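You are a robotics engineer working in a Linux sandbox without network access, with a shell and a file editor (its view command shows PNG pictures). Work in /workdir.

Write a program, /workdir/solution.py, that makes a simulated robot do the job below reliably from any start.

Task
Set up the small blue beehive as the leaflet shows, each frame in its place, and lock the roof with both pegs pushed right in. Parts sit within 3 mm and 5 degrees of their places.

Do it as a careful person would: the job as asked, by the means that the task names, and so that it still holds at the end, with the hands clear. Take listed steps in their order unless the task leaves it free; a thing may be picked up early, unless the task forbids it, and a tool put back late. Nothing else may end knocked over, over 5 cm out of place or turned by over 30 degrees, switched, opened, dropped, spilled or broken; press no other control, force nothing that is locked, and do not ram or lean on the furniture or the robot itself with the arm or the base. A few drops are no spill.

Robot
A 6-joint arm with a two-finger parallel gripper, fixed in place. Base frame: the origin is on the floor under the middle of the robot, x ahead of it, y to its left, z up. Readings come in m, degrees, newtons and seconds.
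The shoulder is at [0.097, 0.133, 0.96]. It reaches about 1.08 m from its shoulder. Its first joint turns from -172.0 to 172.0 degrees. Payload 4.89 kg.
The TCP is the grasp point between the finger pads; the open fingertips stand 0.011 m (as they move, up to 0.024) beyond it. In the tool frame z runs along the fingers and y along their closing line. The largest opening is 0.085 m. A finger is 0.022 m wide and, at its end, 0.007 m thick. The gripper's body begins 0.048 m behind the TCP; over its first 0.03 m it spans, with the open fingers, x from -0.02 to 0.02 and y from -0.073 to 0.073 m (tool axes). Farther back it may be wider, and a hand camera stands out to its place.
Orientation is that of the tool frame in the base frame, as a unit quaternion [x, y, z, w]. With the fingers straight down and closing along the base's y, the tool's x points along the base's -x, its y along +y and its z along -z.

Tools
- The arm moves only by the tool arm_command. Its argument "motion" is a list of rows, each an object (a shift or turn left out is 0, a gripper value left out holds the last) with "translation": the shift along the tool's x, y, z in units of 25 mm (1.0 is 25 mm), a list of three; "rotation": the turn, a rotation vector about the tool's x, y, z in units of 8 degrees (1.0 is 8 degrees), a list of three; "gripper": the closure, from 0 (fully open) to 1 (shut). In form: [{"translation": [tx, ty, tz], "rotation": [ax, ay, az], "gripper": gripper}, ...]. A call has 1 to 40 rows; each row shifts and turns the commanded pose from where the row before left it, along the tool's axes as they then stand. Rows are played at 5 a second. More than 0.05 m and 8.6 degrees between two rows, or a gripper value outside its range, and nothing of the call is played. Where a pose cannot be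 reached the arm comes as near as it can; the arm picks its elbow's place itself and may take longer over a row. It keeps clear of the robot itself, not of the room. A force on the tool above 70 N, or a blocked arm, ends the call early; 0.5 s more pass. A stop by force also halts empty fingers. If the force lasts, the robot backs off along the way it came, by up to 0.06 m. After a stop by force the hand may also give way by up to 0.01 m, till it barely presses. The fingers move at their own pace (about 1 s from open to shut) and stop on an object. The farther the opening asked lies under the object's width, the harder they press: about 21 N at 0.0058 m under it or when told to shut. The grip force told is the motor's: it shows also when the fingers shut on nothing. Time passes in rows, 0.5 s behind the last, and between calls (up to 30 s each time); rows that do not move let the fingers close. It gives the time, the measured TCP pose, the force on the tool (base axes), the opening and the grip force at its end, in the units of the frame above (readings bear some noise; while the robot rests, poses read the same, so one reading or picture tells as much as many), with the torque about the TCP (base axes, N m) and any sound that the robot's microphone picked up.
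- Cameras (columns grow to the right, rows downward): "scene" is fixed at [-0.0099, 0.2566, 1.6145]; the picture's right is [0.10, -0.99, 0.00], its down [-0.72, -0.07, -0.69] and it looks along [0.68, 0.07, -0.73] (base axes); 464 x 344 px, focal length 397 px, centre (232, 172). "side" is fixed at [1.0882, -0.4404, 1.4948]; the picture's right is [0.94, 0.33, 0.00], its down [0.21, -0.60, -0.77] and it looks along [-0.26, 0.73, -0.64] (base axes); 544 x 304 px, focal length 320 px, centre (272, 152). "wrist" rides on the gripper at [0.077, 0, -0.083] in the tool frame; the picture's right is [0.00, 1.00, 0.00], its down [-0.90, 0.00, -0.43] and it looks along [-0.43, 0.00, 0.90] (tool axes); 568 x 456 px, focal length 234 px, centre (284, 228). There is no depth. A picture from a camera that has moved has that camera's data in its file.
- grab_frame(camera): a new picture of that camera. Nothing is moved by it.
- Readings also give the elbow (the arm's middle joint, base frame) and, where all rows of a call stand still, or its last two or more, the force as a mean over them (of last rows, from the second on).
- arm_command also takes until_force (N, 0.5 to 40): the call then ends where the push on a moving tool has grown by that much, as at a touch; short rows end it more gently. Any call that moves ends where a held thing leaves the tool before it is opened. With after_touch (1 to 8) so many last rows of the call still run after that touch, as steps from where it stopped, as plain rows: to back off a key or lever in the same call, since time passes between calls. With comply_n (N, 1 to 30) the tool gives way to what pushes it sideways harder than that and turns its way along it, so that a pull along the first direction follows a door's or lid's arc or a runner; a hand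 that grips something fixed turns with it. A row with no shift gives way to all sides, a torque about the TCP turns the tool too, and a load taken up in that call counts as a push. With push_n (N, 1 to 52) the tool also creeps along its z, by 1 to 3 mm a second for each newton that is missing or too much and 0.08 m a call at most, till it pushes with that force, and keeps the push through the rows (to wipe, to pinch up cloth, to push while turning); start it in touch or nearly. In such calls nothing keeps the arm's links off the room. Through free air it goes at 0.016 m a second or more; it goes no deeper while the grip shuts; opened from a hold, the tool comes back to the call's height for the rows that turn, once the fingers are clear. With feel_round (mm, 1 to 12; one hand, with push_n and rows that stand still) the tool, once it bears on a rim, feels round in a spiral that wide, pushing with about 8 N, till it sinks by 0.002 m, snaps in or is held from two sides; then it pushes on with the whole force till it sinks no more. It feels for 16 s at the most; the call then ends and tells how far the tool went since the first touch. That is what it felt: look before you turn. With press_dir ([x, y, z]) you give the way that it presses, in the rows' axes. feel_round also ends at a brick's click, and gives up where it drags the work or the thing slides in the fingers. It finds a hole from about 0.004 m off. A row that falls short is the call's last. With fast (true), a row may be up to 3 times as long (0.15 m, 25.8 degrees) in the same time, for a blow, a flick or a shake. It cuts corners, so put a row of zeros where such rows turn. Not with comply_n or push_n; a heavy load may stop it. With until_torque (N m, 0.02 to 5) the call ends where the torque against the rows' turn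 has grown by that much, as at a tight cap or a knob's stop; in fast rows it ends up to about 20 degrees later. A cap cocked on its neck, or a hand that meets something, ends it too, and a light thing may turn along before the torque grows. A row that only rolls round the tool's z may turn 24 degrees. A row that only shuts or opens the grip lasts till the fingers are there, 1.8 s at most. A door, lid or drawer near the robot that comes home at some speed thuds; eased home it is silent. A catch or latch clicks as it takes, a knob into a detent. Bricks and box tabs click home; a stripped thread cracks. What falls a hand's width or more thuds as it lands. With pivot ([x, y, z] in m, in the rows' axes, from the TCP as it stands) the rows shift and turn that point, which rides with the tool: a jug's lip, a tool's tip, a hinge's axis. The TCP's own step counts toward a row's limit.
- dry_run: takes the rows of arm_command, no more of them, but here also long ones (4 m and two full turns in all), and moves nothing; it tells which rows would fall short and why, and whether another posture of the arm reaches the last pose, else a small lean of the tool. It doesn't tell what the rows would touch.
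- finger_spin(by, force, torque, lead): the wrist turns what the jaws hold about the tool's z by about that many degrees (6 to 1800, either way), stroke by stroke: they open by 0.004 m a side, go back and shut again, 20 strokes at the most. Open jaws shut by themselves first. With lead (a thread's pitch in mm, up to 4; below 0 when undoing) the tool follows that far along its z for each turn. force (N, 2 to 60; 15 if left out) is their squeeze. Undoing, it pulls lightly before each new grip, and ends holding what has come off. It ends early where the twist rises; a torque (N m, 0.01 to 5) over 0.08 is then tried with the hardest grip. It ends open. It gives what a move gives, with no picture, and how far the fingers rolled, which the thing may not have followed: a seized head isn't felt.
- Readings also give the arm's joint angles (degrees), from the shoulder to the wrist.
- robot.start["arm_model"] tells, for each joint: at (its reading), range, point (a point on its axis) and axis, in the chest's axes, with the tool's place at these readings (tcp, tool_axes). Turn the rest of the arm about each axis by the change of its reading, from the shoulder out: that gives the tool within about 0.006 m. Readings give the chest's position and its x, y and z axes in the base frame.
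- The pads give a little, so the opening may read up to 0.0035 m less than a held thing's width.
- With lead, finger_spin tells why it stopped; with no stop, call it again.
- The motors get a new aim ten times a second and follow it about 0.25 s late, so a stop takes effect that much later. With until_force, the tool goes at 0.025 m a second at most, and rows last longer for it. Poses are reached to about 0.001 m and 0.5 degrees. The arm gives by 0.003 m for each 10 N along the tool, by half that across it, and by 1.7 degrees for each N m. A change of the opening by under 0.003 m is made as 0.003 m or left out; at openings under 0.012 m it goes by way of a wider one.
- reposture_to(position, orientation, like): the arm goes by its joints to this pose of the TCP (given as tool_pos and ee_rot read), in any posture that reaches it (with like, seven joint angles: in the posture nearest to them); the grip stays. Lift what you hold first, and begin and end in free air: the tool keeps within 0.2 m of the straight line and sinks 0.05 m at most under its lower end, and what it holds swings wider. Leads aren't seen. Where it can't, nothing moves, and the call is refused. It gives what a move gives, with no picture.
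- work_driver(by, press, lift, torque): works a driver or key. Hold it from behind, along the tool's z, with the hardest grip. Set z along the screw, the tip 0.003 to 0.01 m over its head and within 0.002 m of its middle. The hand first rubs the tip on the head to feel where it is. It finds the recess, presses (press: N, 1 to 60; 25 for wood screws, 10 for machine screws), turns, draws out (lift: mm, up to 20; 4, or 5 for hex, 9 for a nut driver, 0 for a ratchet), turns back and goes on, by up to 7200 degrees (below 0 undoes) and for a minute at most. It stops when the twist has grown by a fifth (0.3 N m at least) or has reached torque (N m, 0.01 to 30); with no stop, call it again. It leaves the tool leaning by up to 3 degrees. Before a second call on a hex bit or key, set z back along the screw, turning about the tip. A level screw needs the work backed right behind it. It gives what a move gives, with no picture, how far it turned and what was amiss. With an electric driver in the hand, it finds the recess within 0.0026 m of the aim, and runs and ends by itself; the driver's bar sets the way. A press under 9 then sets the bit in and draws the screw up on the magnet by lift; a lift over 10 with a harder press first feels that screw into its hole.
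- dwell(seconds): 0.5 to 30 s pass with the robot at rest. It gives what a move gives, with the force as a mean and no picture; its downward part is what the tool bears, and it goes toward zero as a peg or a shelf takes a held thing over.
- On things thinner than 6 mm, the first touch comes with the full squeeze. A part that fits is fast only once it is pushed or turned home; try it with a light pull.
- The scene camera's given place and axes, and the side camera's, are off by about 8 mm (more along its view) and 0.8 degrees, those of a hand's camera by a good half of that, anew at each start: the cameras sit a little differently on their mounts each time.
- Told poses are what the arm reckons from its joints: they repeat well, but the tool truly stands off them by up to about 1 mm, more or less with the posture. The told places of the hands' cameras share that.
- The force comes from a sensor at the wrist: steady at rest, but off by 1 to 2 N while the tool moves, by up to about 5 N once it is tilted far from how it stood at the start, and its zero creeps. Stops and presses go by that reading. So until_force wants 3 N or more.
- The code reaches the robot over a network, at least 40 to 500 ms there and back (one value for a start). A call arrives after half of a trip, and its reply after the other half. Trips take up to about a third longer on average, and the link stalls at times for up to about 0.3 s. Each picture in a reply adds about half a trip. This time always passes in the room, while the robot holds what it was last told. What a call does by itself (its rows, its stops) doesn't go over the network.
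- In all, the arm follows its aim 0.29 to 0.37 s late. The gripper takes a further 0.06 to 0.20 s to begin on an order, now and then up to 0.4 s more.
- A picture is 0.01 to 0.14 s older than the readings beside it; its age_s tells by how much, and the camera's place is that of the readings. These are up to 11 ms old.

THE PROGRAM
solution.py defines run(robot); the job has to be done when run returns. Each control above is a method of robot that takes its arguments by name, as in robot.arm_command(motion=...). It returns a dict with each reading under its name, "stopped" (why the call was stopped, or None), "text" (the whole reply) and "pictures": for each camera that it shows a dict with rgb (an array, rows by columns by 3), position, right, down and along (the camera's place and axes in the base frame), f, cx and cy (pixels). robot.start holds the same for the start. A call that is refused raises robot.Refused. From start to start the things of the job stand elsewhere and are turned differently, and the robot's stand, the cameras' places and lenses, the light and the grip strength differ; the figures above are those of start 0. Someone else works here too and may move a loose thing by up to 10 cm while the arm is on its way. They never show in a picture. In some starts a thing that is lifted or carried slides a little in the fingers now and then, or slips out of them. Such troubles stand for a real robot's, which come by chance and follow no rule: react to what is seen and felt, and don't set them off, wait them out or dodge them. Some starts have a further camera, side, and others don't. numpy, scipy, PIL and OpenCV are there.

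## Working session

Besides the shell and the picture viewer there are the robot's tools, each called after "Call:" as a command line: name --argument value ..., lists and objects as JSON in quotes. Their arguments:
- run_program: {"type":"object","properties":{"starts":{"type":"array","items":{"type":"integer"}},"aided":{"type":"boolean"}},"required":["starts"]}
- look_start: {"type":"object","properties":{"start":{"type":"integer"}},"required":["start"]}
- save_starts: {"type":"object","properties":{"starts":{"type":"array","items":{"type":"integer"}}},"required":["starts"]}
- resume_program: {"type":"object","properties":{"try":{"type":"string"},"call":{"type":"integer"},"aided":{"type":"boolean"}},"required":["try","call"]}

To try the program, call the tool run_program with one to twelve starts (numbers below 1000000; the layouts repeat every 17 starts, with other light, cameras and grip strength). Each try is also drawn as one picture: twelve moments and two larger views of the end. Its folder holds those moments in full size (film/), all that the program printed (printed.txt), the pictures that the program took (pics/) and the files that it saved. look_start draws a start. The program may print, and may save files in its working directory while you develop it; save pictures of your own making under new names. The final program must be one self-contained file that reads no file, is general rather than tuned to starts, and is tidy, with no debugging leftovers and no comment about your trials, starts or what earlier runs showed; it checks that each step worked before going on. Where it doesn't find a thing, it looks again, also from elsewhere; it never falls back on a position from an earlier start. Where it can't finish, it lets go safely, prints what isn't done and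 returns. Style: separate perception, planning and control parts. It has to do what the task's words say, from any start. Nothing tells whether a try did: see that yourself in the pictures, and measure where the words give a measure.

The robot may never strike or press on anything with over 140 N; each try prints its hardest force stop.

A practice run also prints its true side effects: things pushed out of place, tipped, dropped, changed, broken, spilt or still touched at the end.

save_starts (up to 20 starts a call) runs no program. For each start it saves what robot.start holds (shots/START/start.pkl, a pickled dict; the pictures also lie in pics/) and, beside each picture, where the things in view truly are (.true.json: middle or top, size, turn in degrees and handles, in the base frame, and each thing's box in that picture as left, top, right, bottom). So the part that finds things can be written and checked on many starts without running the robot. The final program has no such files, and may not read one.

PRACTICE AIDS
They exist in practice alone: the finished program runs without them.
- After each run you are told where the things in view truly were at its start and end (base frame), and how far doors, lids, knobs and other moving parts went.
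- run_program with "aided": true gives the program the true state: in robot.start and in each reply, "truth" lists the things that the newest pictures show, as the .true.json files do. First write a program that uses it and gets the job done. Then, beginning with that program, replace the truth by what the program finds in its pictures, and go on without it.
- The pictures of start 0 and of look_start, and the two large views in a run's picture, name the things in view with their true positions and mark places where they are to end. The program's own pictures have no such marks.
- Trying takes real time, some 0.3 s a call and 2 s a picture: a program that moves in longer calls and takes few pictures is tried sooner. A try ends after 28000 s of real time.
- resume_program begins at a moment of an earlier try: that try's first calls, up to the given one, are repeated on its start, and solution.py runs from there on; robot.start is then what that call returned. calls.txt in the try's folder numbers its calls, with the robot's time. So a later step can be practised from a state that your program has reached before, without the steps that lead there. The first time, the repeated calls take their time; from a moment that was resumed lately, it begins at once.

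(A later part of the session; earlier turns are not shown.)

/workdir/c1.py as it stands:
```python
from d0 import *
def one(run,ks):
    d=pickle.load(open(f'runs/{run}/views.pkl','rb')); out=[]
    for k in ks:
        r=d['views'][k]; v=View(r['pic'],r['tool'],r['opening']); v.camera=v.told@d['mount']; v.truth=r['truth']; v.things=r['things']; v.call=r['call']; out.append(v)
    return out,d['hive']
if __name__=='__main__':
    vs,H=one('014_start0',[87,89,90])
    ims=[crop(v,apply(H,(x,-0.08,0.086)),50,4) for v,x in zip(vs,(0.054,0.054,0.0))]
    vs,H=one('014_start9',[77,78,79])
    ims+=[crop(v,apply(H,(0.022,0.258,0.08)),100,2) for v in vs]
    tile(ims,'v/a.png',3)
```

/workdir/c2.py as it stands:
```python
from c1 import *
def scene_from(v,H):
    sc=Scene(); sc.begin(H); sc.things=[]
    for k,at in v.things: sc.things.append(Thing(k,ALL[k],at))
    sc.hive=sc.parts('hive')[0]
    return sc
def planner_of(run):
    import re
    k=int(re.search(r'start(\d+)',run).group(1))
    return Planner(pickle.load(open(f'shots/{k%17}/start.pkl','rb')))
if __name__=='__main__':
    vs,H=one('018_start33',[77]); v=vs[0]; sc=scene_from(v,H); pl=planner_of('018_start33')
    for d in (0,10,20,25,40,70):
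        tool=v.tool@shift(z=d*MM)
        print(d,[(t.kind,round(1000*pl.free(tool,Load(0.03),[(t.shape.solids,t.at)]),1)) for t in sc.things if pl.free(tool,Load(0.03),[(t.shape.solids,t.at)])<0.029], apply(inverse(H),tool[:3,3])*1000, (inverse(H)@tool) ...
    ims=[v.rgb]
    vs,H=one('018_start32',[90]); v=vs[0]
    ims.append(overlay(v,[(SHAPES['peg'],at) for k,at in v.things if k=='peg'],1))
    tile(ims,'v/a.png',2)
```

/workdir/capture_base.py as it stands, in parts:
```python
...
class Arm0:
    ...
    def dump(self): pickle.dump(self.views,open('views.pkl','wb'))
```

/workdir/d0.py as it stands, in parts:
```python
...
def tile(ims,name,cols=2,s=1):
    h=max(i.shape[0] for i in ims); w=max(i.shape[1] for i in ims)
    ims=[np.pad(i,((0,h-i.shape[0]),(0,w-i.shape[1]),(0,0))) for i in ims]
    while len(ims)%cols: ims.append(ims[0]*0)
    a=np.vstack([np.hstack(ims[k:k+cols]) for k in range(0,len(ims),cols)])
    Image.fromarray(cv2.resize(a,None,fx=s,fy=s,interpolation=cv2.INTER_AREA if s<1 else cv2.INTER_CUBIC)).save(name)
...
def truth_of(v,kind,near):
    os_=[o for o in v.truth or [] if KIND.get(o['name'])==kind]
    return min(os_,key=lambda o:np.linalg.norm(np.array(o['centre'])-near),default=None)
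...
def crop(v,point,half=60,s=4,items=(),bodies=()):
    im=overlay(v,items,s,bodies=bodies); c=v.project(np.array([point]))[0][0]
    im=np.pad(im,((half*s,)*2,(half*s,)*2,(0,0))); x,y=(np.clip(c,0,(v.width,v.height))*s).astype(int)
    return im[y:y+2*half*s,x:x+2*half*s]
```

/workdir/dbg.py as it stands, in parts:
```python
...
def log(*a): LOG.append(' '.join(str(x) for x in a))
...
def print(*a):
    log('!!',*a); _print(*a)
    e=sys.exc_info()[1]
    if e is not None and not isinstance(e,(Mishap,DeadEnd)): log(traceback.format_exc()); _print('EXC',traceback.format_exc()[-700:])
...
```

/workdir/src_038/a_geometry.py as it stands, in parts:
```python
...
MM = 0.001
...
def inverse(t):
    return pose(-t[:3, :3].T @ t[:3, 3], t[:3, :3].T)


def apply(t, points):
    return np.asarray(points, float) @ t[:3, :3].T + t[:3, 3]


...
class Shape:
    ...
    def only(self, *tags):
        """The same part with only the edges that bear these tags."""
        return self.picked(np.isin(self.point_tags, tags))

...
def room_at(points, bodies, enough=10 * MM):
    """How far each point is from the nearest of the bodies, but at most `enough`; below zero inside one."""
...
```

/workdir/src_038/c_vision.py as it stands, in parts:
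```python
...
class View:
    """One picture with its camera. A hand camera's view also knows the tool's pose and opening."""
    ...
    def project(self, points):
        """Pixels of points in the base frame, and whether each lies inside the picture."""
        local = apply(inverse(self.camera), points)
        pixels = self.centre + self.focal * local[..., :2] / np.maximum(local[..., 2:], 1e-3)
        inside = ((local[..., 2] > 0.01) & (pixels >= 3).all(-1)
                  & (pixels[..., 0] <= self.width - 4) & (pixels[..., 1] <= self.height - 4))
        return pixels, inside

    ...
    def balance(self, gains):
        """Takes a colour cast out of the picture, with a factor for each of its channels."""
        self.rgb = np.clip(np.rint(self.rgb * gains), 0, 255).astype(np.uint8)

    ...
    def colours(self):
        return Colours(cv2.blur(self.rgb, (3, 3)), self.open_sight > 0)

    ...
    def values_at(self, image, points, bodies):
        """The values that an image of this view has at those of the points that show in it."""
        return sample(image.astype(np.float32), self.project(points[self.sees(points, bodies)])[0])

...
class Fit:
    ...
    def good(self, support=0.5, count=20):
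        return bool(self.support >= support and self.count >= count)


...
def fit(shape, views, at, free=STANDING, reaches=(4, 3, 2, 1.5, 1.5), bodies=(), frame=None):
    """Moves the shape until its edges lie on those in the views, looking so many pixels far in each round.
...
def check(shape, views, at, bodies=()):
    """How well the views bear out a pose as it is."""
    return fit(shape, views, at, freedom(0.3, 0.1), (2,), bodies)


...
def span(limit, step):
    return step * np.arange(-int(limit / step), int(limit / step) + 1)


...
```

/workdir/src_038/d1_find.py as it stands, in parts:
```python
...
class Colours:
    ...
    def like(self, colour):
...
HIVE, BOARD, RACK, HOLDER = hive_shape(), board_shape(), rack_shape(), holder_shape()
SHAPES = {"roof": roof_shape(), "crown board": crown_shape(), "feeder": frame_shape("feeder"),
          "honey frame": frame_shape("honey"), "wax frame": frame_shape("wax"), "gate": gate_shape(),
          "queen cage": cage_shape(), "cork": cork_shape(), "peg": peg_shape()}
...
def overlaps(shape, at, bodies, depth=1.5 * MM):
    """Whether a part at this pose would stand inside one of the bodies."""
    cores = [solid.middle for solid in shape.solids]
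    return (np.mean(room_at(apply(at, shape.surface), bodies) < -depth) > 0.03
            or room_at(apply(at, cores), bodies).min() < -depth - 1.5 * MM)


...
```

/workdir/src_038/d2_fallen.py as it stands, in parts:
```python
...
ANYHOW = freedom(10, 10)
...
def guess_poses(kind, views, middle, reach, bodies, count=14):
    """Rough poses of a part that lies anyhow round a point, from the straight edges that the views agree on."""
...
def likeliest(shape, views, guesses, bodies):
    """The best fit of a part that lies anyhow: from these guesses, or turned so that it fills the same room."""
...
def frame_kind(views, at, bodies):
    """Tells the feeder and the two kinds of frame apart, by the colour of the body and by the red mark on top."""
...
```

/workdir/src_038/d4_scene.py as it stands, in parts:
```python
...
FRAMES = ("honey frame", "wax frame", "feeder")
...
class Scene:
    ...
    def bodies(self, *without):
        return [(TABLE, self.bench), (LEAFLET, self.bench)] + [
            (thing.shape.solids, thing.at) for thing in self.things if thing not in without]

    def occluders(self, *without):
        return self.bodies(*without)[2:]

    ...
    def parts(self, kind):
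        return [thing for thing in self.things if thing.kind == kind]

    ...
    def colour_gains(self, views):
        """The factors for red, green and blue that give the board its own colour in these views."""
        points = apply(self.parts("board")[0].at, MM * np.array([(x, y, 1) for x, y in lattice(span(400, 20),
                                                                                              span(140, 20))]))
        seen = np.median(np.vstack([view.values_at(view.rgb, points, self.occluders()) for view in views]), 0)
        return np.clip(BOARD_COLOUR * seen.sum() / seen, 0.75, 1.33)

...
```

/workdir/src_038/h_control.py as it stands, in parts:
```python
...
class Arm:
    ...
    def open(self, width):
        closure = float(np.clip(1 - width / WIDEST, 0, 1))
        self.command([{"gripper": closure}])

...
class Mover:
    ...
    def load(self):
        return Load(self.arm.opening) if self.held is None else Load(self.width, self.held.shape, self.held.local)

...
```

View /workdir/v/a.png

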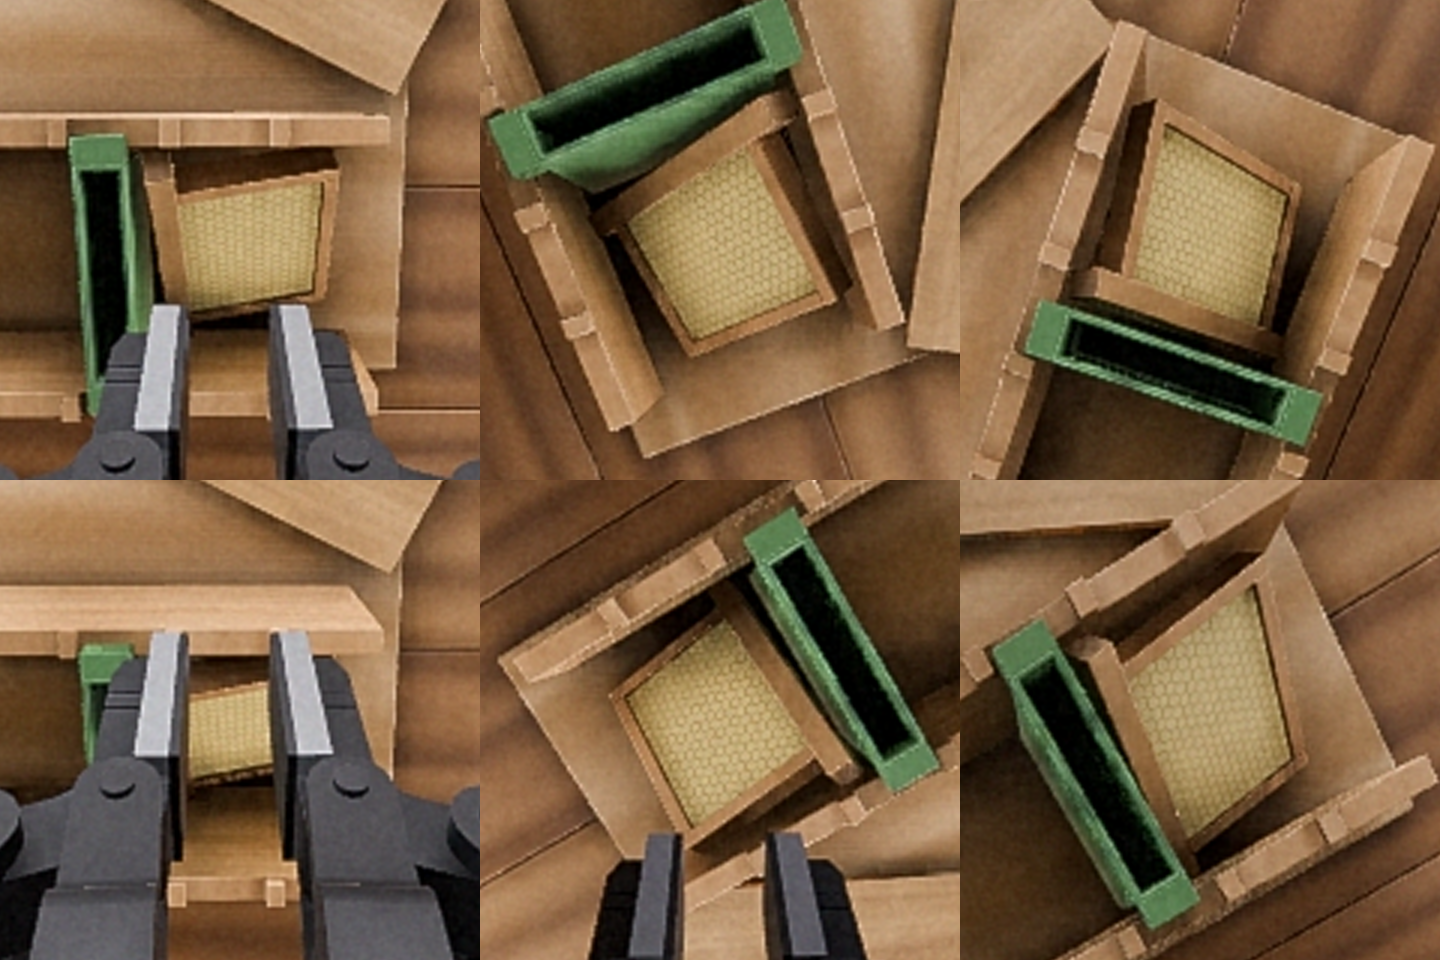

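```bash
cd /workdir && cat > w10.py <<'E'
from c2 import *
import sys
def study(run,ks,kind,mid,drop=()):
    vs,H=one(run,ks); sc=scene_from(vs[0],H); shape=SHAPES[kind]
    sc.things=[t for t in sc.things if t.kind not in drop or np.linalg.norm(t.middle-apply(H,mid))>0.15]
    mid=apply(H,mid)
    t=time.time()
    g=guess_poses(kind,vs,mid,0.25,sc.bodies()); print(run,len(g),time.time()-t)
    for at in g[:8]:
        f=fit(shape,vs,at,ANYHOW,(5,4,3,2,1.5,1.5),sc.occluders()); print((apply(inverse(H)@f.at,shape.middle)*1000).round(),round(f.support,2),f.count,overlaps(shape,f.at,sc.occluders(),3*MM),[ (t.kind,round(1000*room_at(apply(f.at,shape.surface),[(t.shape.solids,t.at)]).min(),1)) for t in sc.things if room_at(apply(f.at,shape.surface),[(t.shape.solids,t.at)]).min()<0])
    b=likeliest(shape,vs,g,sc.occluders()); print('best',b.support,b.count,apply(inverse(H)@b.at,shape.middle)*1000,frame_kind(vs,b.at,sc.occluders()))
    return vs,H,sc,b
if __name__=='__main__':
    study('039_start13',range(77,82),'wax frame',(-0.32,-0.022,0.05))
    vs,H,sc,b=study('039_start13',range(77,82),'wax frame',(-0.32,-0.022,0.05),('feeder',))
    vs,H,sc,b=study('039_start13',range(77,82),'wax frame',(-0.32,-0.022,0.05),('feeder','rack'))
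    tile([crop(v,apply(H,(-0.33,0.025,0.045)),80,3,[(SHAPES['wax frame'],b.at),(RACK,scene_from(vs[0],H).parts('rack')[0].at)]) for v in vs],'v/a.png',3)
    study('039_start12',range(24,29),'honey frame',(-0.19,0.03,0.05))
    study('039_start12',range(24,29),'honey frame',(-0.19,0.03,0.05),FRAMES)
E
python w10.py; cat src/b_shapes.py | sed -n 1,166p
```

```text
039_start13 14 2.1201891899108887
[-331.   25.   43.] 0.89 917 False [('feeder', np.float64(-0.8)), ('rack', np.float64(-0.6))]
[-320.   17.   56.] 0.67 550 True [('feeder', np.float64(-9.6)), ('rack', np.float64(-4.9))]
[-325.   22.   49.] 0.5 704 True [('feeder', np.float64(-5.8)), ('rack', np.float64(-0.5))]
[-326.   22.   40.] 0.61 805 True [('board', np.float64(-5.9)), ('feeder', np.float64(-4.5)), ('rack', np.float64(-1.4))]
[-328.   20.   37.] 0.66 785 False [('board', np.float64(-5.5)), ('feeder', np.float64(-3.3)), ('rack', np.float64(-5.7))]
[-320.   20.   52.] 0.61 634 True [('feeder', np.float64(-9.9)), ('rack', np.float64(-2.7))]
[-330.   25.   33.] 0.47 913 False [('board', np.float64(-6.0)), ('feeder', np.float64(-3.8)), ('rack', np.float64(-2.5))]
[-321.   26.   45.] 0.67 664 True [('feeder', np.float64(-11.0)), ('rack', np.float64(-0.7))]
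best 0.8920392584514721 917 [-330.82   25.11   42.66] honey frame
039_start13 14 2.2284533977508545
[-331.   22.   41.] 0.8 914 False [('board', np.float64(-3.4)), ('rack', np.float64(-1.7))]
[-323.   23.   42.] 0.54 957 False [('board', np.float64(-5.9)), ('rack', np.float64(-1.3))]
[-323.   22.   42.] 0.53 920 False [('board', np.float64(-2.1)), ('rack', np.float64(-1.1))]
[-272.   37.   95.] 0.5 810 False [('rack', np.float64(-2.0))]
[-331.   25.   43.] 0.87 948 False [('rack', np.float64(-0.7))]
[-271.   42.   84.] 0.55 841 False [('rack', np.float64(-5.6))]
[-331.   25.   43.] 0.87 948 False [('rack', np.float64(-0.7))]
[-321.   32.   53.] 0.53 876 False [('rack', np.float64(-5.3))]
best 0.8713080168776371 948 [-330.82   25.11   42.64] honey frame
039_start13 14 2.6139392852783203
[-272.   37.   93.] 0.53 836 False []
[-269.   34.   73.] 0.54 861 False []
[-268.   35.   66.] 0.49 916 False [('board', np.float64(-6.0))]
[-331.   22.   41.] 0.78 965 False [('board', np.float64(-3.3))]
[-275.   36.   77.] 0.42 850 False []
[-277.   42.   85.] 0.46 789 False []
[-271.   43.   89.] 0.5 877 False []
[-323.   22.   47.] 0.54 992 False [('board', np.float64(-1.4))]
best 0.8593429158110883 974 [-330.81   25.12   42.7 ] honey frame
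039_start12 14 2.6504571437835693
[-240.   32.   85.] 0.54 616 True [('feeder', np.float64(-10.5)), ('rack', np.float64(-5.8))]
[-241.   31.   92.] 0.45 882 True [('feeder', np.float64(-5.9)), ('rack', np.float64(-3.6))]
[-308.   23.   61.] 0.48 513 True [('board', np.float64(-5.8)), ('honey frame', np.float64(-8.9)), ('rack', np.float64(-0.8))]
[-313.   31.   46.] 0.42 459 True [('board', np.float64(-5.8)), ('honey frame', np.float64(-9.0))]
[-236.   32.  105.] 0.38 932 True [('feeder', np.float64(-5.9)), ('rack', np.float64(-0.8))]
[-221.   35.  102.] 0.49 979 True [('wax frame', np.float64(-6.9)), ('rack', np.float64(-1.7))]
[-174.   38.  131.] 0.41 1070 True [('wax frame', np.float64(-5.6))]
[-242.   32.  108.] 0.36 1013 True [('feeder', np.float64(-5.9)), ('rack', np.float64(-2.3))]
best 0.4949863263445761 1097 [-169.48   37.05  128.18] honey frame
039_start12 14 2.783362865447998
[-197.   35.   60.] 0.81 1296 False [('rack', np.float64(-0.2))]
[-199.   35.   61.] 0.86 1308 False [('rack', np.float64(-0.0))]
[-199.   35.   61.] 0.86 1308 False [('rack', np.float64(-0.0))]
[-310.   31.   58.] 0.59 881 False [('rack', np.float64(-4.3))]
[-274.   31.   54.] 0.77 1165 False [('rack', np.float64(-0.6))]
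[-190.   36.   58.] 0.55 1282 False []
[-274.   31.   54.] 0.77 1165 False [('rack', np.float64(-0.6))]
[-274.   31.   54.] 0.77 1165 False [('rack', np.float64(-0.5))]
best 0.8608562691131498 1308 [-199.18   35.32   61.45] honey frame
# ======================================================================================
# Shapes
# ======================================================================================

def hive_shape():
    """Origin under the middle of the rim; x to the right and y to the back, as seen from the entrance."""
    shape = Shape(3)
    for side in (-1, 1):
        shape.solids += [box((side * 90, side * 102), (-67, 67), (12, 116)),
                         box((-102, 102), (side * 61, side * 67), (12, 116)),
                         box((-102, 102), (side * 55, side * 67), (12, 98))]
        shape.edge((-102, side * 67, 116), (102, side * 67, 116), Z, side * Y, tag="rim")
        shape.edge((side * 102, -67, 116), (side * 102, 67, 116), Z, side * X, tag="rim")
        shape.edge((-90, side * 61, 116), (90, side * 61, 116), Z, -side * Y, tag="inside")
        shape.edge((side * 90, -61, 116), (side * 90, 61, 116), Z, -side * X, tag="inside")
        shape.edge((-82, side * 55, 98), (82, side * 55, 98), Z, -side * Y, tag="inside")
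        for end in (-1, 1):
            shape.edge((side * 102, end * 67, 12), (side * 102, end * 67, 116), side * X, end * Y, tag="corner")
            for x in (12, 24, 48, 60):
                shape.edge((side * x, end * 55, 98), (side * x, end * 55, 103), -end * Y, -end * Y, tag="inside")
        shape.edge((side * 33, -67, 12), (side * 102, -67, 12), -Y, Z, Shape.CONCAVE, "foot")
        shape.ring((side * 54, -67, 86), -Y, 4.5, tag="hole")
        shape.solids += [box((side * 25.3, side * 32), (-80, -67), (12, 40)),
                         box((side * 19, side * 32), (-80, -77), (12, 40))]
        shape.edge((side * 32, -80, 12), (side * 32, -80, 39.5), -Y, side * X, tag="guide")
        shape.edge((side * 19, -80, 12), (side * 19, -80, 39.5), -Y, -side * X, tag="guide")
        shape.edge((side * 32, -80, 40), (side * 32, -67, 40), Z, side * X, tag="guide")
        shape.edge((side * 19, -80, 12), (side * 32, -80, 12), -Y, Z, Shape.CONCAVE, "guide")
        shape.block(sorted((side * 102, side * 118)), (-50, 50), (56, 68), skip=("+-"[side > 0] + "x",), tag="wood")
    shape.block((-102, 102), (-100, 67), (0, 12), skip=("+y", "-z"), tag="wood")
    return shape.finish()


def frame_shape(kind):
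    """Origin in the middle of the top; y along the top bar."""
    shape = Shape(3)
    if kind == "feeder":
        shape.block((-11, 11), (-60, 60), (-12, 0), skip=("-z",), tag="bar")
        shape.block((-11, 11), (-48, 48), (-85, -12), skip=("+z",), tag="body")
        shape.outline(rectangle(8, 45, -1), Z, "mark")
    else:
        shape.block((-11, 11), (-60, 60), (-12, 0), tag="bar")
        shape.block((-9, 9), (-48, 48), (-85, -12), skip=("+z",), tag="body")
    if kind == "honey":
        shape.outline(rectangle(7, 35, 0), Z, "mark")
    return shape.finish()


def rack_shape():
    """The rack that the frames come in. Origin under its middle; x along the row of frames."""
    shape = Shape(4)
    for side in (-1, 1):
        shape.block((-115, 115), sorted((side * 55, side * 67)), (0, 85), skip=("-z",))
        shape.solids.append(box((-75, 75), (side * 55, side * 67), (85, 90)))
    return shape.finish()


def board_shape():
    """The board that the kit is laid out on. Origin in the middle of its top."""
    shape = Shape(8)
    shape.block((-420, 420), (-165, 165), (-12, 0), skip=("-z",))
    return shape.finish()


def gate_shape():
    shape = Shape(2)
    shape.block((-24, 24), (-4, 4), (0, 52), tag="plate")
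    for side, x in itertools.product((-1, 1), (-11, 0, 11)):
        corners = np.array([(x + dx, 4 * side, z) for dx, z in ((-3, 2), (3, 2), (3, 10), (-3, 10))])
        shape.outline(corners, side * Y, "hole", Shape.FINE)
    return shape.finish()


def holder_shape():
    """The stand that the gate comes in, in the gate's frame. It also has a socket for the queen cage."""
    shape = Shape(3)
    shape.block((-29, 71), (-26, 26), (0, 22), skip=("-z", "+x"))
    shape.solids = [box((-29, 71), (-26, -4.5), (0, 22)), box((-29, 71), (4.5, 26), (0, 22)),
                    box((-29, -25), (-26, 26), (0, 22)), box((25, 71), (-26, 26), (0, 22))]
    shape.block((71, 106), (-26, 26), (0, 40), skip=("-z",))
    shape.outline(rectangle(6, 16.2, 40, 89), Z, "socket")
    return shape.finish()


def crown_shape():
    shape = Shape(2.5)
    shape.plate(102, 67, (5, 11), "board")
    shape.outline(rectangle(6, 16, 11, -18), Z, "slot")
    shape.ring((72, 0, 11), Z, 10.5, tag="hole")
    shape.rod((23, 0, 17.5), (23, 0, 28.5), 10, (9.7, 9.7), "knob")
    shape.solids += [box((17, 29), (-6, 6), (11, 18)), box((-89, 89), (-60, 60), (0, 5))]
    return shape.finish()


def cork_shape():
    shape = Shape(2)
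    shape.rod((0, 0, 9), (0, 0, 23), 14, (13.8, 13), "head")
    shape.rod((0, 0, 0), (0, 0, 9), 9.3, (8.5, None), "stub")
    return shape.finish()


def cork_section():
    """The outline that the cork shows from above when it lies on its side."""
    shape = Shape(2)
    shape.solids = cork_shape().solids
    shape.outline(np.array([(x * side, 0, z) for side in (1, -1)
                            for x, z in ((8.5, 0), (9.3, 9), (14, 9), (14, 23))[::side]]), Y)
    return shape.finish()


def cage_shape():
    shape = Shape(2)
    shape.block((-8, 8), (-18, 18), (40, 54), tag="head", inset=0.8)
    shape.block((-5, 5), (-15, 15), (0, 40), skip=("+z",), tag="body")
    return shape.finish()


def peg_shape():
    """Origin on the axis, where the pin leaves the head; y along the pin."""
    shape = Shape(1.5)
    shape.block((-8, 8), (-24, 0), (-8, 8), tag="head", inset=1.5)
    shape.rod((0, 0, 0), (0, 18, 0), 3.7, (None, None), "pin")
    shape.ring((0, 21, 0), Y, 2, True, "pin")
    shape.solids.append(box((-2, 2), (18, 21), (-2, 2)))
    return shape.finish()


def roof_shape():
    shape = Shape(4)
    shape.block((-110, 110), (-75, 75), (0, 78), skip=("+z",), tag="wall")
    shape.solids.append(Solid(MM * np.array([(x, y, z) for x in (-114, 114)
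                                             for y, z in ((-81, 78), (81, 78), (0, 100))])))
    for side in (-1, 1):
        slope = (0, side * 22, 81)
        shape.edge((-114, side * 81, 78), (114, side * 81, 78), slope, -Z, tag="top")
        for end in (-1, 1):
            shape.edge((end * 114, side * 81, 78), (end * 114, 0, 100), slope, end * X, tag="top")
        shape.ring((side * 54, -75, 11), -Y, 4.5, tag="front")
    shape.ring((0, -75, 50), -Y, 18, tag="front")
    shape.block((-50, 50), (-8, 8), (98, 118), tag="handle", inset=1.5)
    return shape.finish()


WIDEST = 0.085
GRIPPER_BODY = box((-38, 38), (-43, 43), (-130, -78))
HAND_CAMERA = box((60, 92), (-46, 46), (-112, -76))
CAMERA_BRACKET = box((30, 60), (-15, 15), (-125, -95))


def fingertip(opening):
    """How far the fingertips stand beyond the TCP."""
    return -0.0329 + np.sqrt(0.0571 ** 2 - (opening / 2 - 0.006) ** 2)


@functools.cache
def hand_solids(millimetres):
    """The gripper at an opening, in the tool frame: pad, bracket and two links for each finger, then the palm."""
    half, tip = millimetres / 2, fingertip(millimetres * MM) / MM
    profiles = [
        (11, [(half, tip), (half + 7, tip), (half, tip - 38), (half + 7, tip - 38)]),
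        (7.5, [(half + 7, tip - 5), (half + 14, tip - 7), (half + 7, tip - 45), (half + 15, tip - 45)]),
        (20, [(half + 2, tip - 46), (half + 7, tip - 41), (half + 14, tip - 45), (5, -80), (20, -84)]),
        (14, [(half + 7, tip - 45), (half + 25, tip - 44), (half + 31, tip - 52), (20, -88), (56 + 0.4 * half, -88)])]
    fingers = [Solid(MM * np.array([(sign * x, side * y, z) for y, z in profile for sign in (-1, 1)]))
               for side in (-1, 1) for x, profile in profiles]
    return fingers + [box((-30, 30), (-22, 22), (-90, -62))]
```

View /workdir/v/a.png

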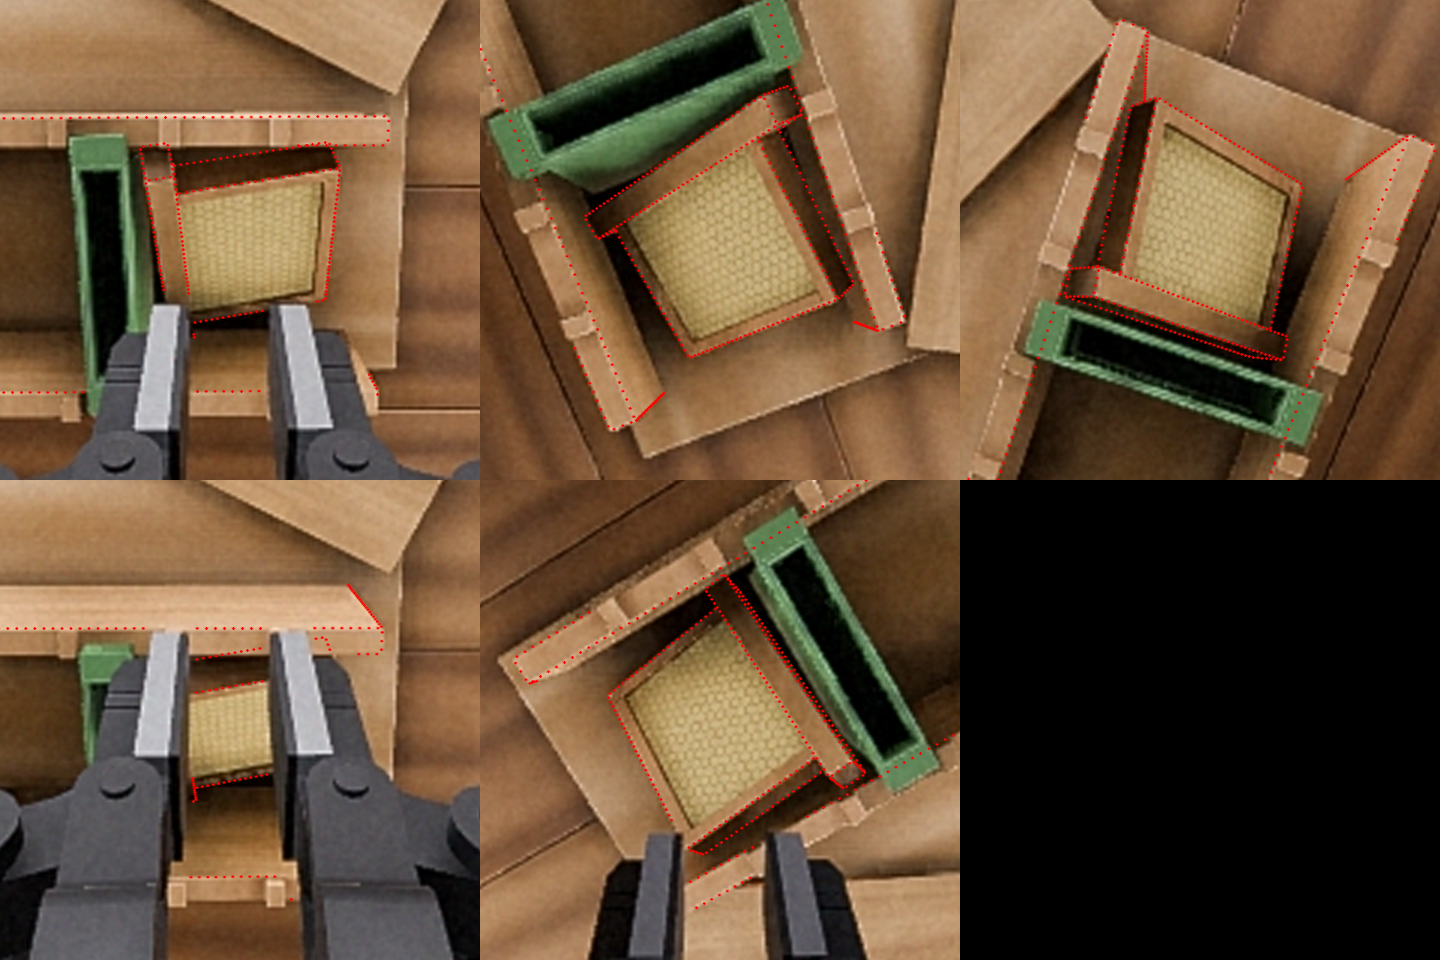

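```bash
cd /workdir && cat > w11.py <<'E'
from w10 import *
def parts(views,at,bodies):
    def lead(colour, xs, ys, zs):
        points = apply(at, MM * np.array(list(itertools.product(xs, ys, zs))))
        v=np.concatenate([view.values_at(view.colours.like(colour), points, bodies) for view in views]); return round(float((v-0.3).sum()),1),len(v)
    bodies = [(SHAPES["wax frame"].solids, at), *bodies]
    comb = (-9.5, 9.5), (-20, 0, 20), (-35, -45, -55)
    c=check(SHAPES["honey frame"].only("mark"), views, at, bodies)
    return 'mark',round(c.support,2),c.count,'red',lead("red", (-3, 3), span(28, 7), (0.5,)),'yellow',lead("yellow", *comb),'green',lead("green",*comb)
if __name__=='__main__':
    vs,H,sc,b=study('039_start13',range(77,82),'wax frame',(-0.32,-0.022,0.05))
    print(parts(vs,b.at,sc.occluders()))
    for v in vs:
        p=v.project(apply(b.at,MM*np.array([(9.5,0,-45),(-9.5,0,-45),(0,0,0.5)])))[0].astype(int)
        print([ (v.rgb[y,x],round(float(v.colours.redder[y,x]),1),round(float(v.colours.yellower[y,x]),1)) for x,y in p])
E
python w11.py | tail -7; cat dbg.py; grep -n "gains\|balance" src/*.py; grep -n "frame_kind" *.py | head
```

```text
best 0.8920392584514721 917 [-330.82   25.11   42.66] honey frame
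('mark', 0.72, 112, 'red', (-15.9, 53), 'yellow', (-9.4, 42), 'green', (-12.6, 42))
[(array([186, 164, 108], dtype=uint8), 4.5, 10.7), (array([202, 178, 122], dtype=uint8), 5.0, 10.8), (array([7, 0, 0], dtype=uint8), 10.7, 15.2)]
[(array([197, 173, 122], dtype=uint8), 4.7, 9.7), (array([203, 175, 124], dtype=uint8), 5.0, 10.3), (array([82, 58, 32], dtype=uint8), 10.2, 13.5)]
[(array([186, 165, 114], dtype=uint8), 4.5, 9.7), (array([180, 158, 107], dtype=uint8), 4.4, 10.1), (array([19, 15,  1], dtype=uint8), 8.0, 20.0)]
[(array([188, 163, 108], dtype=uint8), 4.8, 10.1), (array([207, 178, 126], dtype=uint8), 5.4, 10.1), (array([193, 197, 200], dtype=uint8), -0.2, -0.8)]
[(array([178, 153, 101], dtype=uint8), 4.7, 9.9), (array([186, 164, 114], dtype=uint8), 4.9, 9.8), (array([40, 33, 10], dtype=uint8), 8.0, 14.5)]


# ---- development wrapper (not part of the final program)
import pickle, time, traceback
LOG=[]; VIEWS=[]; TRUTH={}
def log(*a): LOG.append(' '.join(str(x) for x in a))
def s6(t):
    d=untwist(t); return '['+' '.join('%.1f'%x for x in np.r_[d[:3]*1000,np.degrees(d[3:])])+']'
class Spy:
    def __init__(self,robot): self.r=robot; self.start=robot.start; self.Refused=robot.Refused; self.n=0; self.clock=0; self.last=None
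    def __getattr__(self,name):
        def call(**k):
            r=getattr(self.r,name)(**k); self.n+=1; self.last=r; self.clock=r.get('clock',self.clock)
            if name=='arm_command' and (r.get('stopped') or 'sound' in r or 'heard' in r.get('text','')):
                log(f'   #{self.n} stopped={r.get("stopped")} F={np.round(r["force"],1)} M={np.round(r["moment"],2)} w={r["gripper_width"]}',{k:r[k] for k in r if 'sound' in k or 'heard' in k})
            return r
        return call
def wrap_method(cls,name,before=None,after=None):
    f=getattr(cls,name)
    def g(self,*a,**k):
        c=before(self,*a,**k) if before else None
        r=f(self,*a,**k)
        if after: after(self,c,r,*a,**k)
        return r
    setattr(cls,name,g)
LASTFIT=[]
_fit=fit
def fit(*a,**k):
    r=_fit(*a,**k)
    if isinstance(r,Fit): LASTFIT.append(r)
    return r
def fits_text():
    t=' '.join(f'{f.support:.2f}/{f.count}' for f in LASTFIT[:9]); LASTFIT.clear(); return t
def _look(self,c,v):
    v.number=len(VIEWS)
    things=[(t.kind,t.at) for t in JOB.scene.things]
    VIEWS.append(dict(pic=self.robot.last['pictures']['wrist'],tool=v.tool,opening=v.opening,mount=self.mount,truth=self.robot.last.get('truth'),things=things,call=self.robot.n,tag=''))
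wrap_method(Arm,'look',after=_look)
def _pre(self,thing,*a,**k): LASTFIT.clear(); return thing.at
def _vn(v): return [x.number for x in v] if isinstance(v,list) else v.number
for _n in ('track','track_held','track_placed','refit'):
    wrap_method(Scene,_n,_pre,lambda self,c,r,thing,v,*a,_n=_n: log(f'   {_n} {thing.kind} v{_vn(v)} {r if not isinstance(r,np.ndarray) else "firm" if r is a[0] else "SLID "+s6(inverse(a[0])@r)} d={s6(inverse(c)@thing.at)}',fits_text()))
wrap_method(Scene,'gone',_pre,lambda self,c,r,thing,v: log(f'   gone {thing.kind} v{v.number}',fits_text()) if r else None)
wrap_method(Scene,'add_parts',lambda self,*a: list(self.things),lambda self,c,r,*a: log('   found',[(t.kind,s6(inverse(self.bench)@t.at)) for t in self.things if t not in c],'missing',self.missing()))
wrap_method(Scene,'stray',after=lambda self,c,r,kind,v,m: log(f'   stray {kind} v{_vn(v)} near',(apply(inverse(self.bench),m)[:2]*1000).round(),r and f'{(apply(inverse(self.bench),r.middle)*1000).round()} tilt {np.degrees(np.arccos(min(1,r.at[2,2]))):.0f}'))
wrap_method(Arm,'feel',after=lambda self,c,r,end,*a,**k: log(f'   #{self.robot.n} feel {r} left={s6(inverse(self.at)@end)} F={np.round(self.robot.last["force"],1)} M={np.round(self.robot.last["moment"],2)}') if not r or a[0]!=8 else None)
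wrap_method(Arm,'follow',after=lambda self,c,r,legs,*a: log(f'   #{self.robot.n} follow {r} left={s6(inverse(self.at)@legs[-1].along(1))}') if not r or VERBOSE else None)
wrap_method(Arm,'trim',after=lambda self,c,r,end,axes,slack: log(f'   #{self.robot.n} trim n={self.robot.n-c[0]} from={c[1]} to={(axes@(end-self.at)[:3,3]*1000).round(2)}'),before=lambda self,end,axes,slack:(self.robot.n,(axes@(end-self.at)[:3,3]*1000).round(2)))
wrap_method(Arm,'shut',after=lambda self,c,r: log(f'   #{self.robot.n} shut {self.opening*1000:.1f}'))
wrap_method(Job,'carry_out',before=lambda self,step: log(f'== {step.name} #{self.mover.arm.robot.n} t={self.mover.arm.robot.clock:.0f}'))
wrap_method(Job,'lock',before=lambda self: log(f'== lock #{self.mover.arm.robot.n} t={self.mover.arm.robot.clock:.0f}'))
wrap_method(Handling,'plan',after=lambda self,c,r,part,step: log('   plan',r and f'{r[1].name} z{r[1].place[2,2]:.1f} cost {r[0].cost:.1f} w{r[0].grip.width*1000:.0f} open{r[0].opening*1000:.0f} at {s6(inverse(self.scene.bench)@part.at)}'))
wrap_method(Fitter,'let_go',before=lambda self,step: self.mover.held,after=lambda self,c,r,step: log(f'   let_go {r is not None} off={s6(inverse(self.scene.parts(step.site)[0].at@step.place)@c.at)}'))
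wrap_method(Fitter,'slide_in',after=lambda self,c,r,step,*n: log(f'   slide_in {step.kind} {n} FAILED') if not r else None)
wrap_method(Fitter,'push_home',after=lambda self,c,r,step: log(f'   push {r}'))
wrap_method(Fitter,'empty_hand',before=lambda self: log(f'   recover held={self.mover.held.kind} holds={self.mover.holds()} part',(apply(inverse(self.scene.bench),self.mover.held.middle)*1000).round()) if self.mover.held else None)
_print=print
import sys
def print(*a):
    log('!!',*a); _print(*a)
    e=sys.exc_info()[1]
    if e is not None and not isinstance(e,(Mishap,DeadEnd)): log(traceback.format_exc()); _print('EXC',traceback.format_exc()[-700:])
wrap_method(Handling,'blocker',after=lambda self,c,r,part,step: log('   blocker',r.kind) if r else None)
VERBOSE=False
def run(robot):
    global JOB
    JOB=Job(Spy(robot)); t=time.time()
    try: JOB.run()
    except Exception: print(traceback.format_exc()[-900:])
    _print('real %.0fs cpu %.0fs'%(time.time()-t,time.process_time()))
    open('log.txt','w').write('\n'.join(LOG)+'\n')
    pickle.dump(dict(views=VIEWS,hive=JOB.scene.bench,mount=JOB.mover.arm.mount),open('views.pkl','wb'))
wrap_method(Handling,'plan_drag',after=lambda self,c,r,part: log('   plan_drag',r and (self.scene.bench[:3,:3].T@r[1]*1000).round()))
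wrap_method(Handling,'plan_aside',after=lambda self,c,r,part: log('   plan aside',r and f'z{r[1].place[2,2]:.1f} cost {r[0].cost:.1f} w{r[0].grip.width*1000:.0f} open{r[0].opening*1000:.0f}'))
wrap_method(Handling,'plan_nudge',after=lambda self,c,r,part,step: log('   plan_nudge',r and (self.scene.bench[:3,:3].T@r[1]*1000).round(1)))
wrap_method(Handling,'plan_shove',after=lambda self,c,r,part: log('   plan_shove',r and (self.scene.bench[:3,:3].T@r[1]*1000).round(1)))
src/a_geometry.py:8:  control     arm and gripper moves, each checked against the readings
src/c_vision.py:54:    def balance(self, gains):
src/c_vision.py:56:        self.rgb = np.clip(np.rint(self.rgb * gains), 0, 255).astype(np.uint8)
src/d4_scene.py:102:    def colour_gains(self, views):
src/h_control.py:25:        self.mount, self.gains = np.eye(4), np.ones(3)
src/h_control.py:93:        view.balance(self.gains)
src/i_job.py:60:        gains = self.scene.colour_gains(views)
src/i_job.py:61:        self.arm.gains = self.arm.gains * gains
src/i_job.py:63:            view.balance(gains)
pre_tidy.py:1159:def frame_kind(views, at, bodies):
pre_tidy.py:1353:        if level and (not kind.endswith("frame") or frame_kind(views, level[0], self.occluders()) == kind):
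solution.py:1165:def frame_kind(views, at, bodies):
solution.py:1409:        if level and (kind not in FRAMES or frame_kind(views, level[0], self.occluders()) == kind):
solution_027.py:1165:def frame_kind(views, at, bodies):
solution_027.py:1407:        if level and (kind not in FRAMES or frame_kind(views, level[0], self.occluders()) == kind):
u17.py:23:        fk=frame_kind(views,t.at,b) if kind in FRAMES else kind
w10.py:11:    b=likeliest(shape,vs,g,sc.occluders()); print('best',b.support,b.count,apply(inverse(H)@b.at,shape.middle)*1000,frame_kind(vs,b.at,sc.occluders()))
w9.py:10:b=likeliest(shape,vs,g,sc.occluders()); print(b.support,b.count,apply(inverse(H)@b.at,shape.middle),frame_kind(vs,b.at,sc.occluders()))
```

```bash
cd /workdir && cat u17.py; cat x3.py; cat x4.py; ls runs | sed 's/_start.*//' | uniq -c | tr '\n' ' '; nproc; sed -n 30,110p src/c_vision.py
```

```text
from c2 import *
import re,sys
def own(shape,views,at,bodies):
    f=check(shape.picked(room_at(apply(at, shape.points), bodies) > 2.5 * MM), views, at, bodies); return f
rows=[]
for f in sorted(glob.glob('runs/02[0-6]_*/log.txt')+glob.glob('runs/019_*/log.txt'))[int(sys.argv[1])::2]:
    run=f.split('/')[1]; ev=re.findall(r'refit (.*?) v\[([\d, ]+)\] True',open(f).read())
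    if not ev: continue
    d=pickle.load(open(f'runs/{run}/views.pkl','rb'))
    def V(k):
        r=d['views'][k]; v=View(r['pic'],r['tool'],r['opening']); v.camera=v.told@d['mount']; v.truth=r['truth']; v.things=r['things']; return v
    for kind,ks in ev:
        ks=[int(k) for k in ks.split(',')]
        if ks[-1]+1>=len(d['views']): continue
        views=[V(k) for k in ks]; nxt=V(ks[-1]+1); sc=scene_from(nxt,d['hive'])
        aim=views[-3].on_level(views[-3].centre,d['hive'][2,3]+0.03)
        before=[at for n,at in views[-1].things if n==kind]
        cands=sc.parts(kind)
        if not cands: continue
        t=min(cands,key=lambda t:np.linalg.norm(t.middle[:2]-np.mean([v.eye for v in views[-3:]],0)[:2]))
        o=truth_of(views[-1],kind,t.middle) or truth_of(views[-2],kind,t.middle); err=o and np.linalg.norm(np.array(o['centre'])-t.middle)*1000
        b=sc.occluders(t); a=own(t.shape,views,t.at,b); c=check(t.shape,views,t.at,b)
        fk=frame_kind(views,t.at,b) if kind in FRAMES else kind
        rows.append((round(a.support,2),a.count,round(c.support,2),kind,run,ks[-1],err and round(err),fk if fk!=kind else ''))
pickle.dump(rows,open(f'u17_{sys.argv[1]}.pkl','wb'))
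# collect scenes with fallen frames
from c2 import *
import glob,re
out=[]
for d in sorted(glob.glob('runs/0[123]*_start*')):
    n=int(d[5:8])
    if n<18: continue
    try: L=open(d+'/log.txt').read().split('\n'); D=pickle.load(open(d+'/views.pkl','rb'))
    except Exception: continue
    H=D['hive']; seen=[]
    for l in L:
        m=re.match(r'\s+refit (honey frame|wax frame|feeder) v\[.*?(\d+)\] True',l)
        if not m: continue
        k=int(m.group(2))+1
        if k>=len(D['views']): continue
        things=D['views'][k]['things']
        for i,(kind,at) in enumerate(things):
            if kind!=m.group(1): continue
            loc=inverse(H)@at; mid=apply(loc,SHAPES[kind].middle)
            seated=loc[2,2]>0.998 and (abs(loc[2,3]-0.110)<0.002 and abs(mid[0])<0.08 or abs(loc[2,3]-0.097)<0.002)
            if seated or any(np.linalg.norm(mid-s)<0.004 for s in seen): continue
            seen.append(mid); out.append((d[5:],k,H,things,i))
pickle.dump(out,open('fallen.pkl','wb')); print(len(out))
from c2 import *
import sys
class V: pass
def load(c):
    run,k,H,things,i=c; V.things=things; sc=scene_from(V,H); t=sc.things[i]
    for o in sc.things:
        m=apply(inverse(H),o.middle)
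        if o is not t and (o.kind in FRAMES and abs(m[2]-0.0675)<0.002 and abs(m[0])<0.08 or o.kind=='gate' and np.linalg.norm(m[:2]-(0,-0.072))<0.004): o.attach(sc.hive)
    return sc,t,Handling(planner_of(run),sc),H
C=pickle.load(open('fallen.pkl','rb'))
if __name__=='__main__':
  part=int(sys.argv[1])
  for n,c in enumerate(C):
    if n%2!=part or len(sys.argv)>2 and str(n) not in sys.argv[2:]: continue
    sc,t,h,H=load(c); t0=time.time()
    a=len(h.movings(t,t.at)); b=len(h.movings(t,t.at,SWAYS[1])) if a<3 else -1
    L=inverse(H)@t.at
    print(n,c[0],c[1],t.kind,(apply(inverse(H),t.middle)*1000).round(),'z',L[:3,2].round(2),'x',L[:3,0].round(2),a,b,'%.0fs'%(time.time()-t0),flush=True)
     10 008       9 009       4 012       1 013      12 014      12 015       8 016       3 017      12 018      12 019      12 020      12 021       1 022      12 023      12 024      12 025       2 026      12 027       1 029       1 030      12 031       1 033       1 034       1 035       1 036       1 037       1 038      12 039 2
        pixels = self.centre + self.focal * local[..., :2] / np.maximum(local[..., 2:], 1e-3)
        inside = ((local[..., 2] > 0.01) & (pixels >= 3).all(-1)
                  & (pixels[..., 0] <= self.width - 4) & (pixels[..., 1] <= self.height - 4))
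        return pixels, inside

    def rays(self, pixels):
        flat = (np.asarray(pixels, float) - self.centre) / self.focal
        return unit(np.concatenate([flat, np.ones_like(flat[..., :1])], -1) @ self.camera[:3, :3].T)

    def on_level(self, pixels, height):
        """Where the rays through these pixels meet a level plane."""
        rays = self.rays(pixels)
        return self.eye + rays * ((height - self.eye[2]) / np.minimum(rays[..., 2:], -1e-3))

    def open_sight(self):
        """A picture that is 1 where the room shows, and 0 at its own border and where the hand is in the way."""
        mask = np.zeros((self.height, self.width), np.uint8)
        mask[3:-3, 3:-3] = 1
        for solid in hand_solids(round(self.opening / MM)) if self.tool is not None else ():
            cv2.fillConvexPoly(mask, cv2.convexHull(np.rint(self.project(apply(self.tool, solid.corners))[0])
                                                    .astype(np.int32)), 0)
        return cv2.erode(mask, np.ones((7, 7), np.uint8)).astype(np.float32)

    def balance(self, gains):
        """Takes a colour cast out of the picture, with a factor for each of its channels."""
        self.rgb = np.clip(np.rint(self.rgb * gains), 0, 255).astype(np.uint8)

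    @property
    def colours(self):
        return Colours(cv2.blur(self.rgb, (3, 3)), self.open_sight > 0)

    def sees(self, points, bodies=()):
        """Which points are in the picture, with neither the hand nor one of the bodies before them."""
        seen = self.project(points)[1]
        if self.tool is not None:
            seen[seen] = ~hidden(self.eye, points[seen], [(hand_solids(round(self.opening / MM)), self.tool)], 1 * MM)
        seen[seen] = ~hidden(self.eye, points[seen], bodies)
        return seen

    def values_at(self, image, points, bodies):
        """The values that an image of this view has at those of the points that show in it."""
        return sample(image.astype(np.float32), self.project(points[self.sees(points, bodies)])[0])

    def edge_map(self, slack):
        if slack not in self.edge_maps:
            self.edge_maps[slack] = edge_layers(edge_field(self.signal), slack)
        return self.edge_maps[slack]


def edge_field(signal):
    """The edges in a picture as complex numbers: the size tells how clear one is, the angle is twice its normal's.

    Only thin, well aligned edges count, so that wood grain and soft shadows do not.
    """
    fine = signal - cv2.GaussianBlur(signal, (0, 0), 3.0)
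    dx, dy = cv2.Sobel(fine, -1, 1, 0, scale=0.25), cv2.Sobel(fine, -1, 0, 1, scale=0.25)
    real, imaginary = (cv2.GaussianBlur(cv2.transform(part, np.ones((1, 3))), (0, 0), 1.0)
                       for part in (dx * dx - dy * dy, 2 * dx * dy))
    energy = np.hypot(real, imaginary)
    floor = 2.0 * np.sqrt(np.median(energy[::3, ::3])) + 0.02 * cv2.blur(signal[..., 0], (5, 5)) + 0.5
    return (real + 1j * imaginary) / (energy + floor ** 2)


def edge_layers(field, slack):
    """For each of a fan of directions, how clear an edge of that direction runs within some pixels of each pixel."""
    clear = np.abs(field) + 1e-6
    disc = cv2.getStructuringElement(cv2.MORPH_ELLIPSE, (2 * slack + 1, 2 * slack + 1))
    layers = []
    for angle in np.arange(DIRECTIONS) * 2 * np.pi / DIRECTIONS:
        aligned = 0.5 + (field.real * float(np.cos(angle)) + field.imag * float(np.sin(angle))) / (2 * clear)
        layer = (255 * clear * np.square(np.square(aligned))).astype(np.uint8)
        layers.append(cv2.GaussianBlur(cv2.dilate(layer, disc), (0, 0), 0.5 + 0.5 * slack) if slack else layer)
    return np.stack(layers)


def layer_of(normals):
    return np.rint(np.arctan2(normals[:, 1], normals[:, 0]) * DIRECTIONS / np.pi).astype(int) % DIRECTIONS


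def sample(image, pixels):
```

```bash
cd /workdir && cat > u18.py <<'E'
from c2 import *
import re,sys
rows=[]
files=sorted(glob.glob('runs/02[0-7]_*/log.txt')+glob.glob('runs/019_*/log.txt')+glob.glob('runs/03[19]_*/log.txt'))
for f in files[int(sys.argv[1])::2]:
    run=f.split('/')[1]; T=open(f).read()
    ev=re.findall(r'stray (.*?) v\[([\d, ]+)\] near',T)
    ev=[e for e in ev if e[0] in FRAMES][:6]
    if not ev: continue
    try: d=pickle.load(open(f'runs/{run}/views.pkl','rb'))
    except Exception: continue
    def V(k):
        r=d['views'][k]; v=View(r['pic'],r['tool'],r['opening']); v.camera=v.told@d['mount']; v.truth=r['truth']; v.things=r['things']; return v
    k0=next(k for k,r in enumerate(d['views']) if any(n=='board' for n,_ in r['things']))
    gains=scene_from(V(k0),d['hive']).colour_gains([V(k) for k in range(7,k0)])
    seen=set()
    for kind,ks in ev:
        if ks in seen: continue
        seen.add(ks); ks=[int(k) for k in ks.split(',')]
        if ks[-1]+4>=len(d['views']): continue
        views=[V(k) for k in ks]
        for v in views: v.balance(gains)
        sc=scene_from(V(ks[-1]+4),d['hive']); cols=[v.colours for v in views]
        for t in sc.things:
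            if t.kind not in FRAMES: continue
            b=sc.occluders(t); c=check(t.shape,views,t.at,b)
            if not c.good(0.6,100): continue
            o=truth_of(views[0],t.kind,t.middle); err=o and np.linalg.norm(np.array(o['centre'])-t.middle)*1000
            bodies=[(SHAPES['wax frame'].solids,t.at),*b]
            def vals(xs,ys,zs):
                p=apply(t.at,MM*np.array(list(itertools.product(xs,ys,zs))))
                return np.vstack([np.column_stack([v.values_at(im,p,bodies) for im in (c.redder,c.yellower,c.light,c.like('red'),c.like('yellow'),c.like('green'))]) for v,c in zip(views,cols)])
            m=check(SHAPES['honey frame'].only('mark'),views,t.at,bodies)
            rows.append(dict(run=run,k=ks[0],kind=t.kind,err=err,up=t.at[2,2],mark=(m.support,m.count),top=vals((-3,3),span(28,7),(0.5,)),comb=vals((-9.5,9.5),(-20,0,20),(-35,-45,-55)),wide=vals((-9.5,9.5),span(30,10),span(20,10)-47),fk=frame_kind(views,t.at,b)))
pickle.dump(rows,open(f'u18_{sys.argv[1]}.pkl','wb'))
E
time (python u18.py 0 & python u18.py 1; wait)
```

```text
real	1m32.602s
user	2m48.202s
sys	0m4.107s
```

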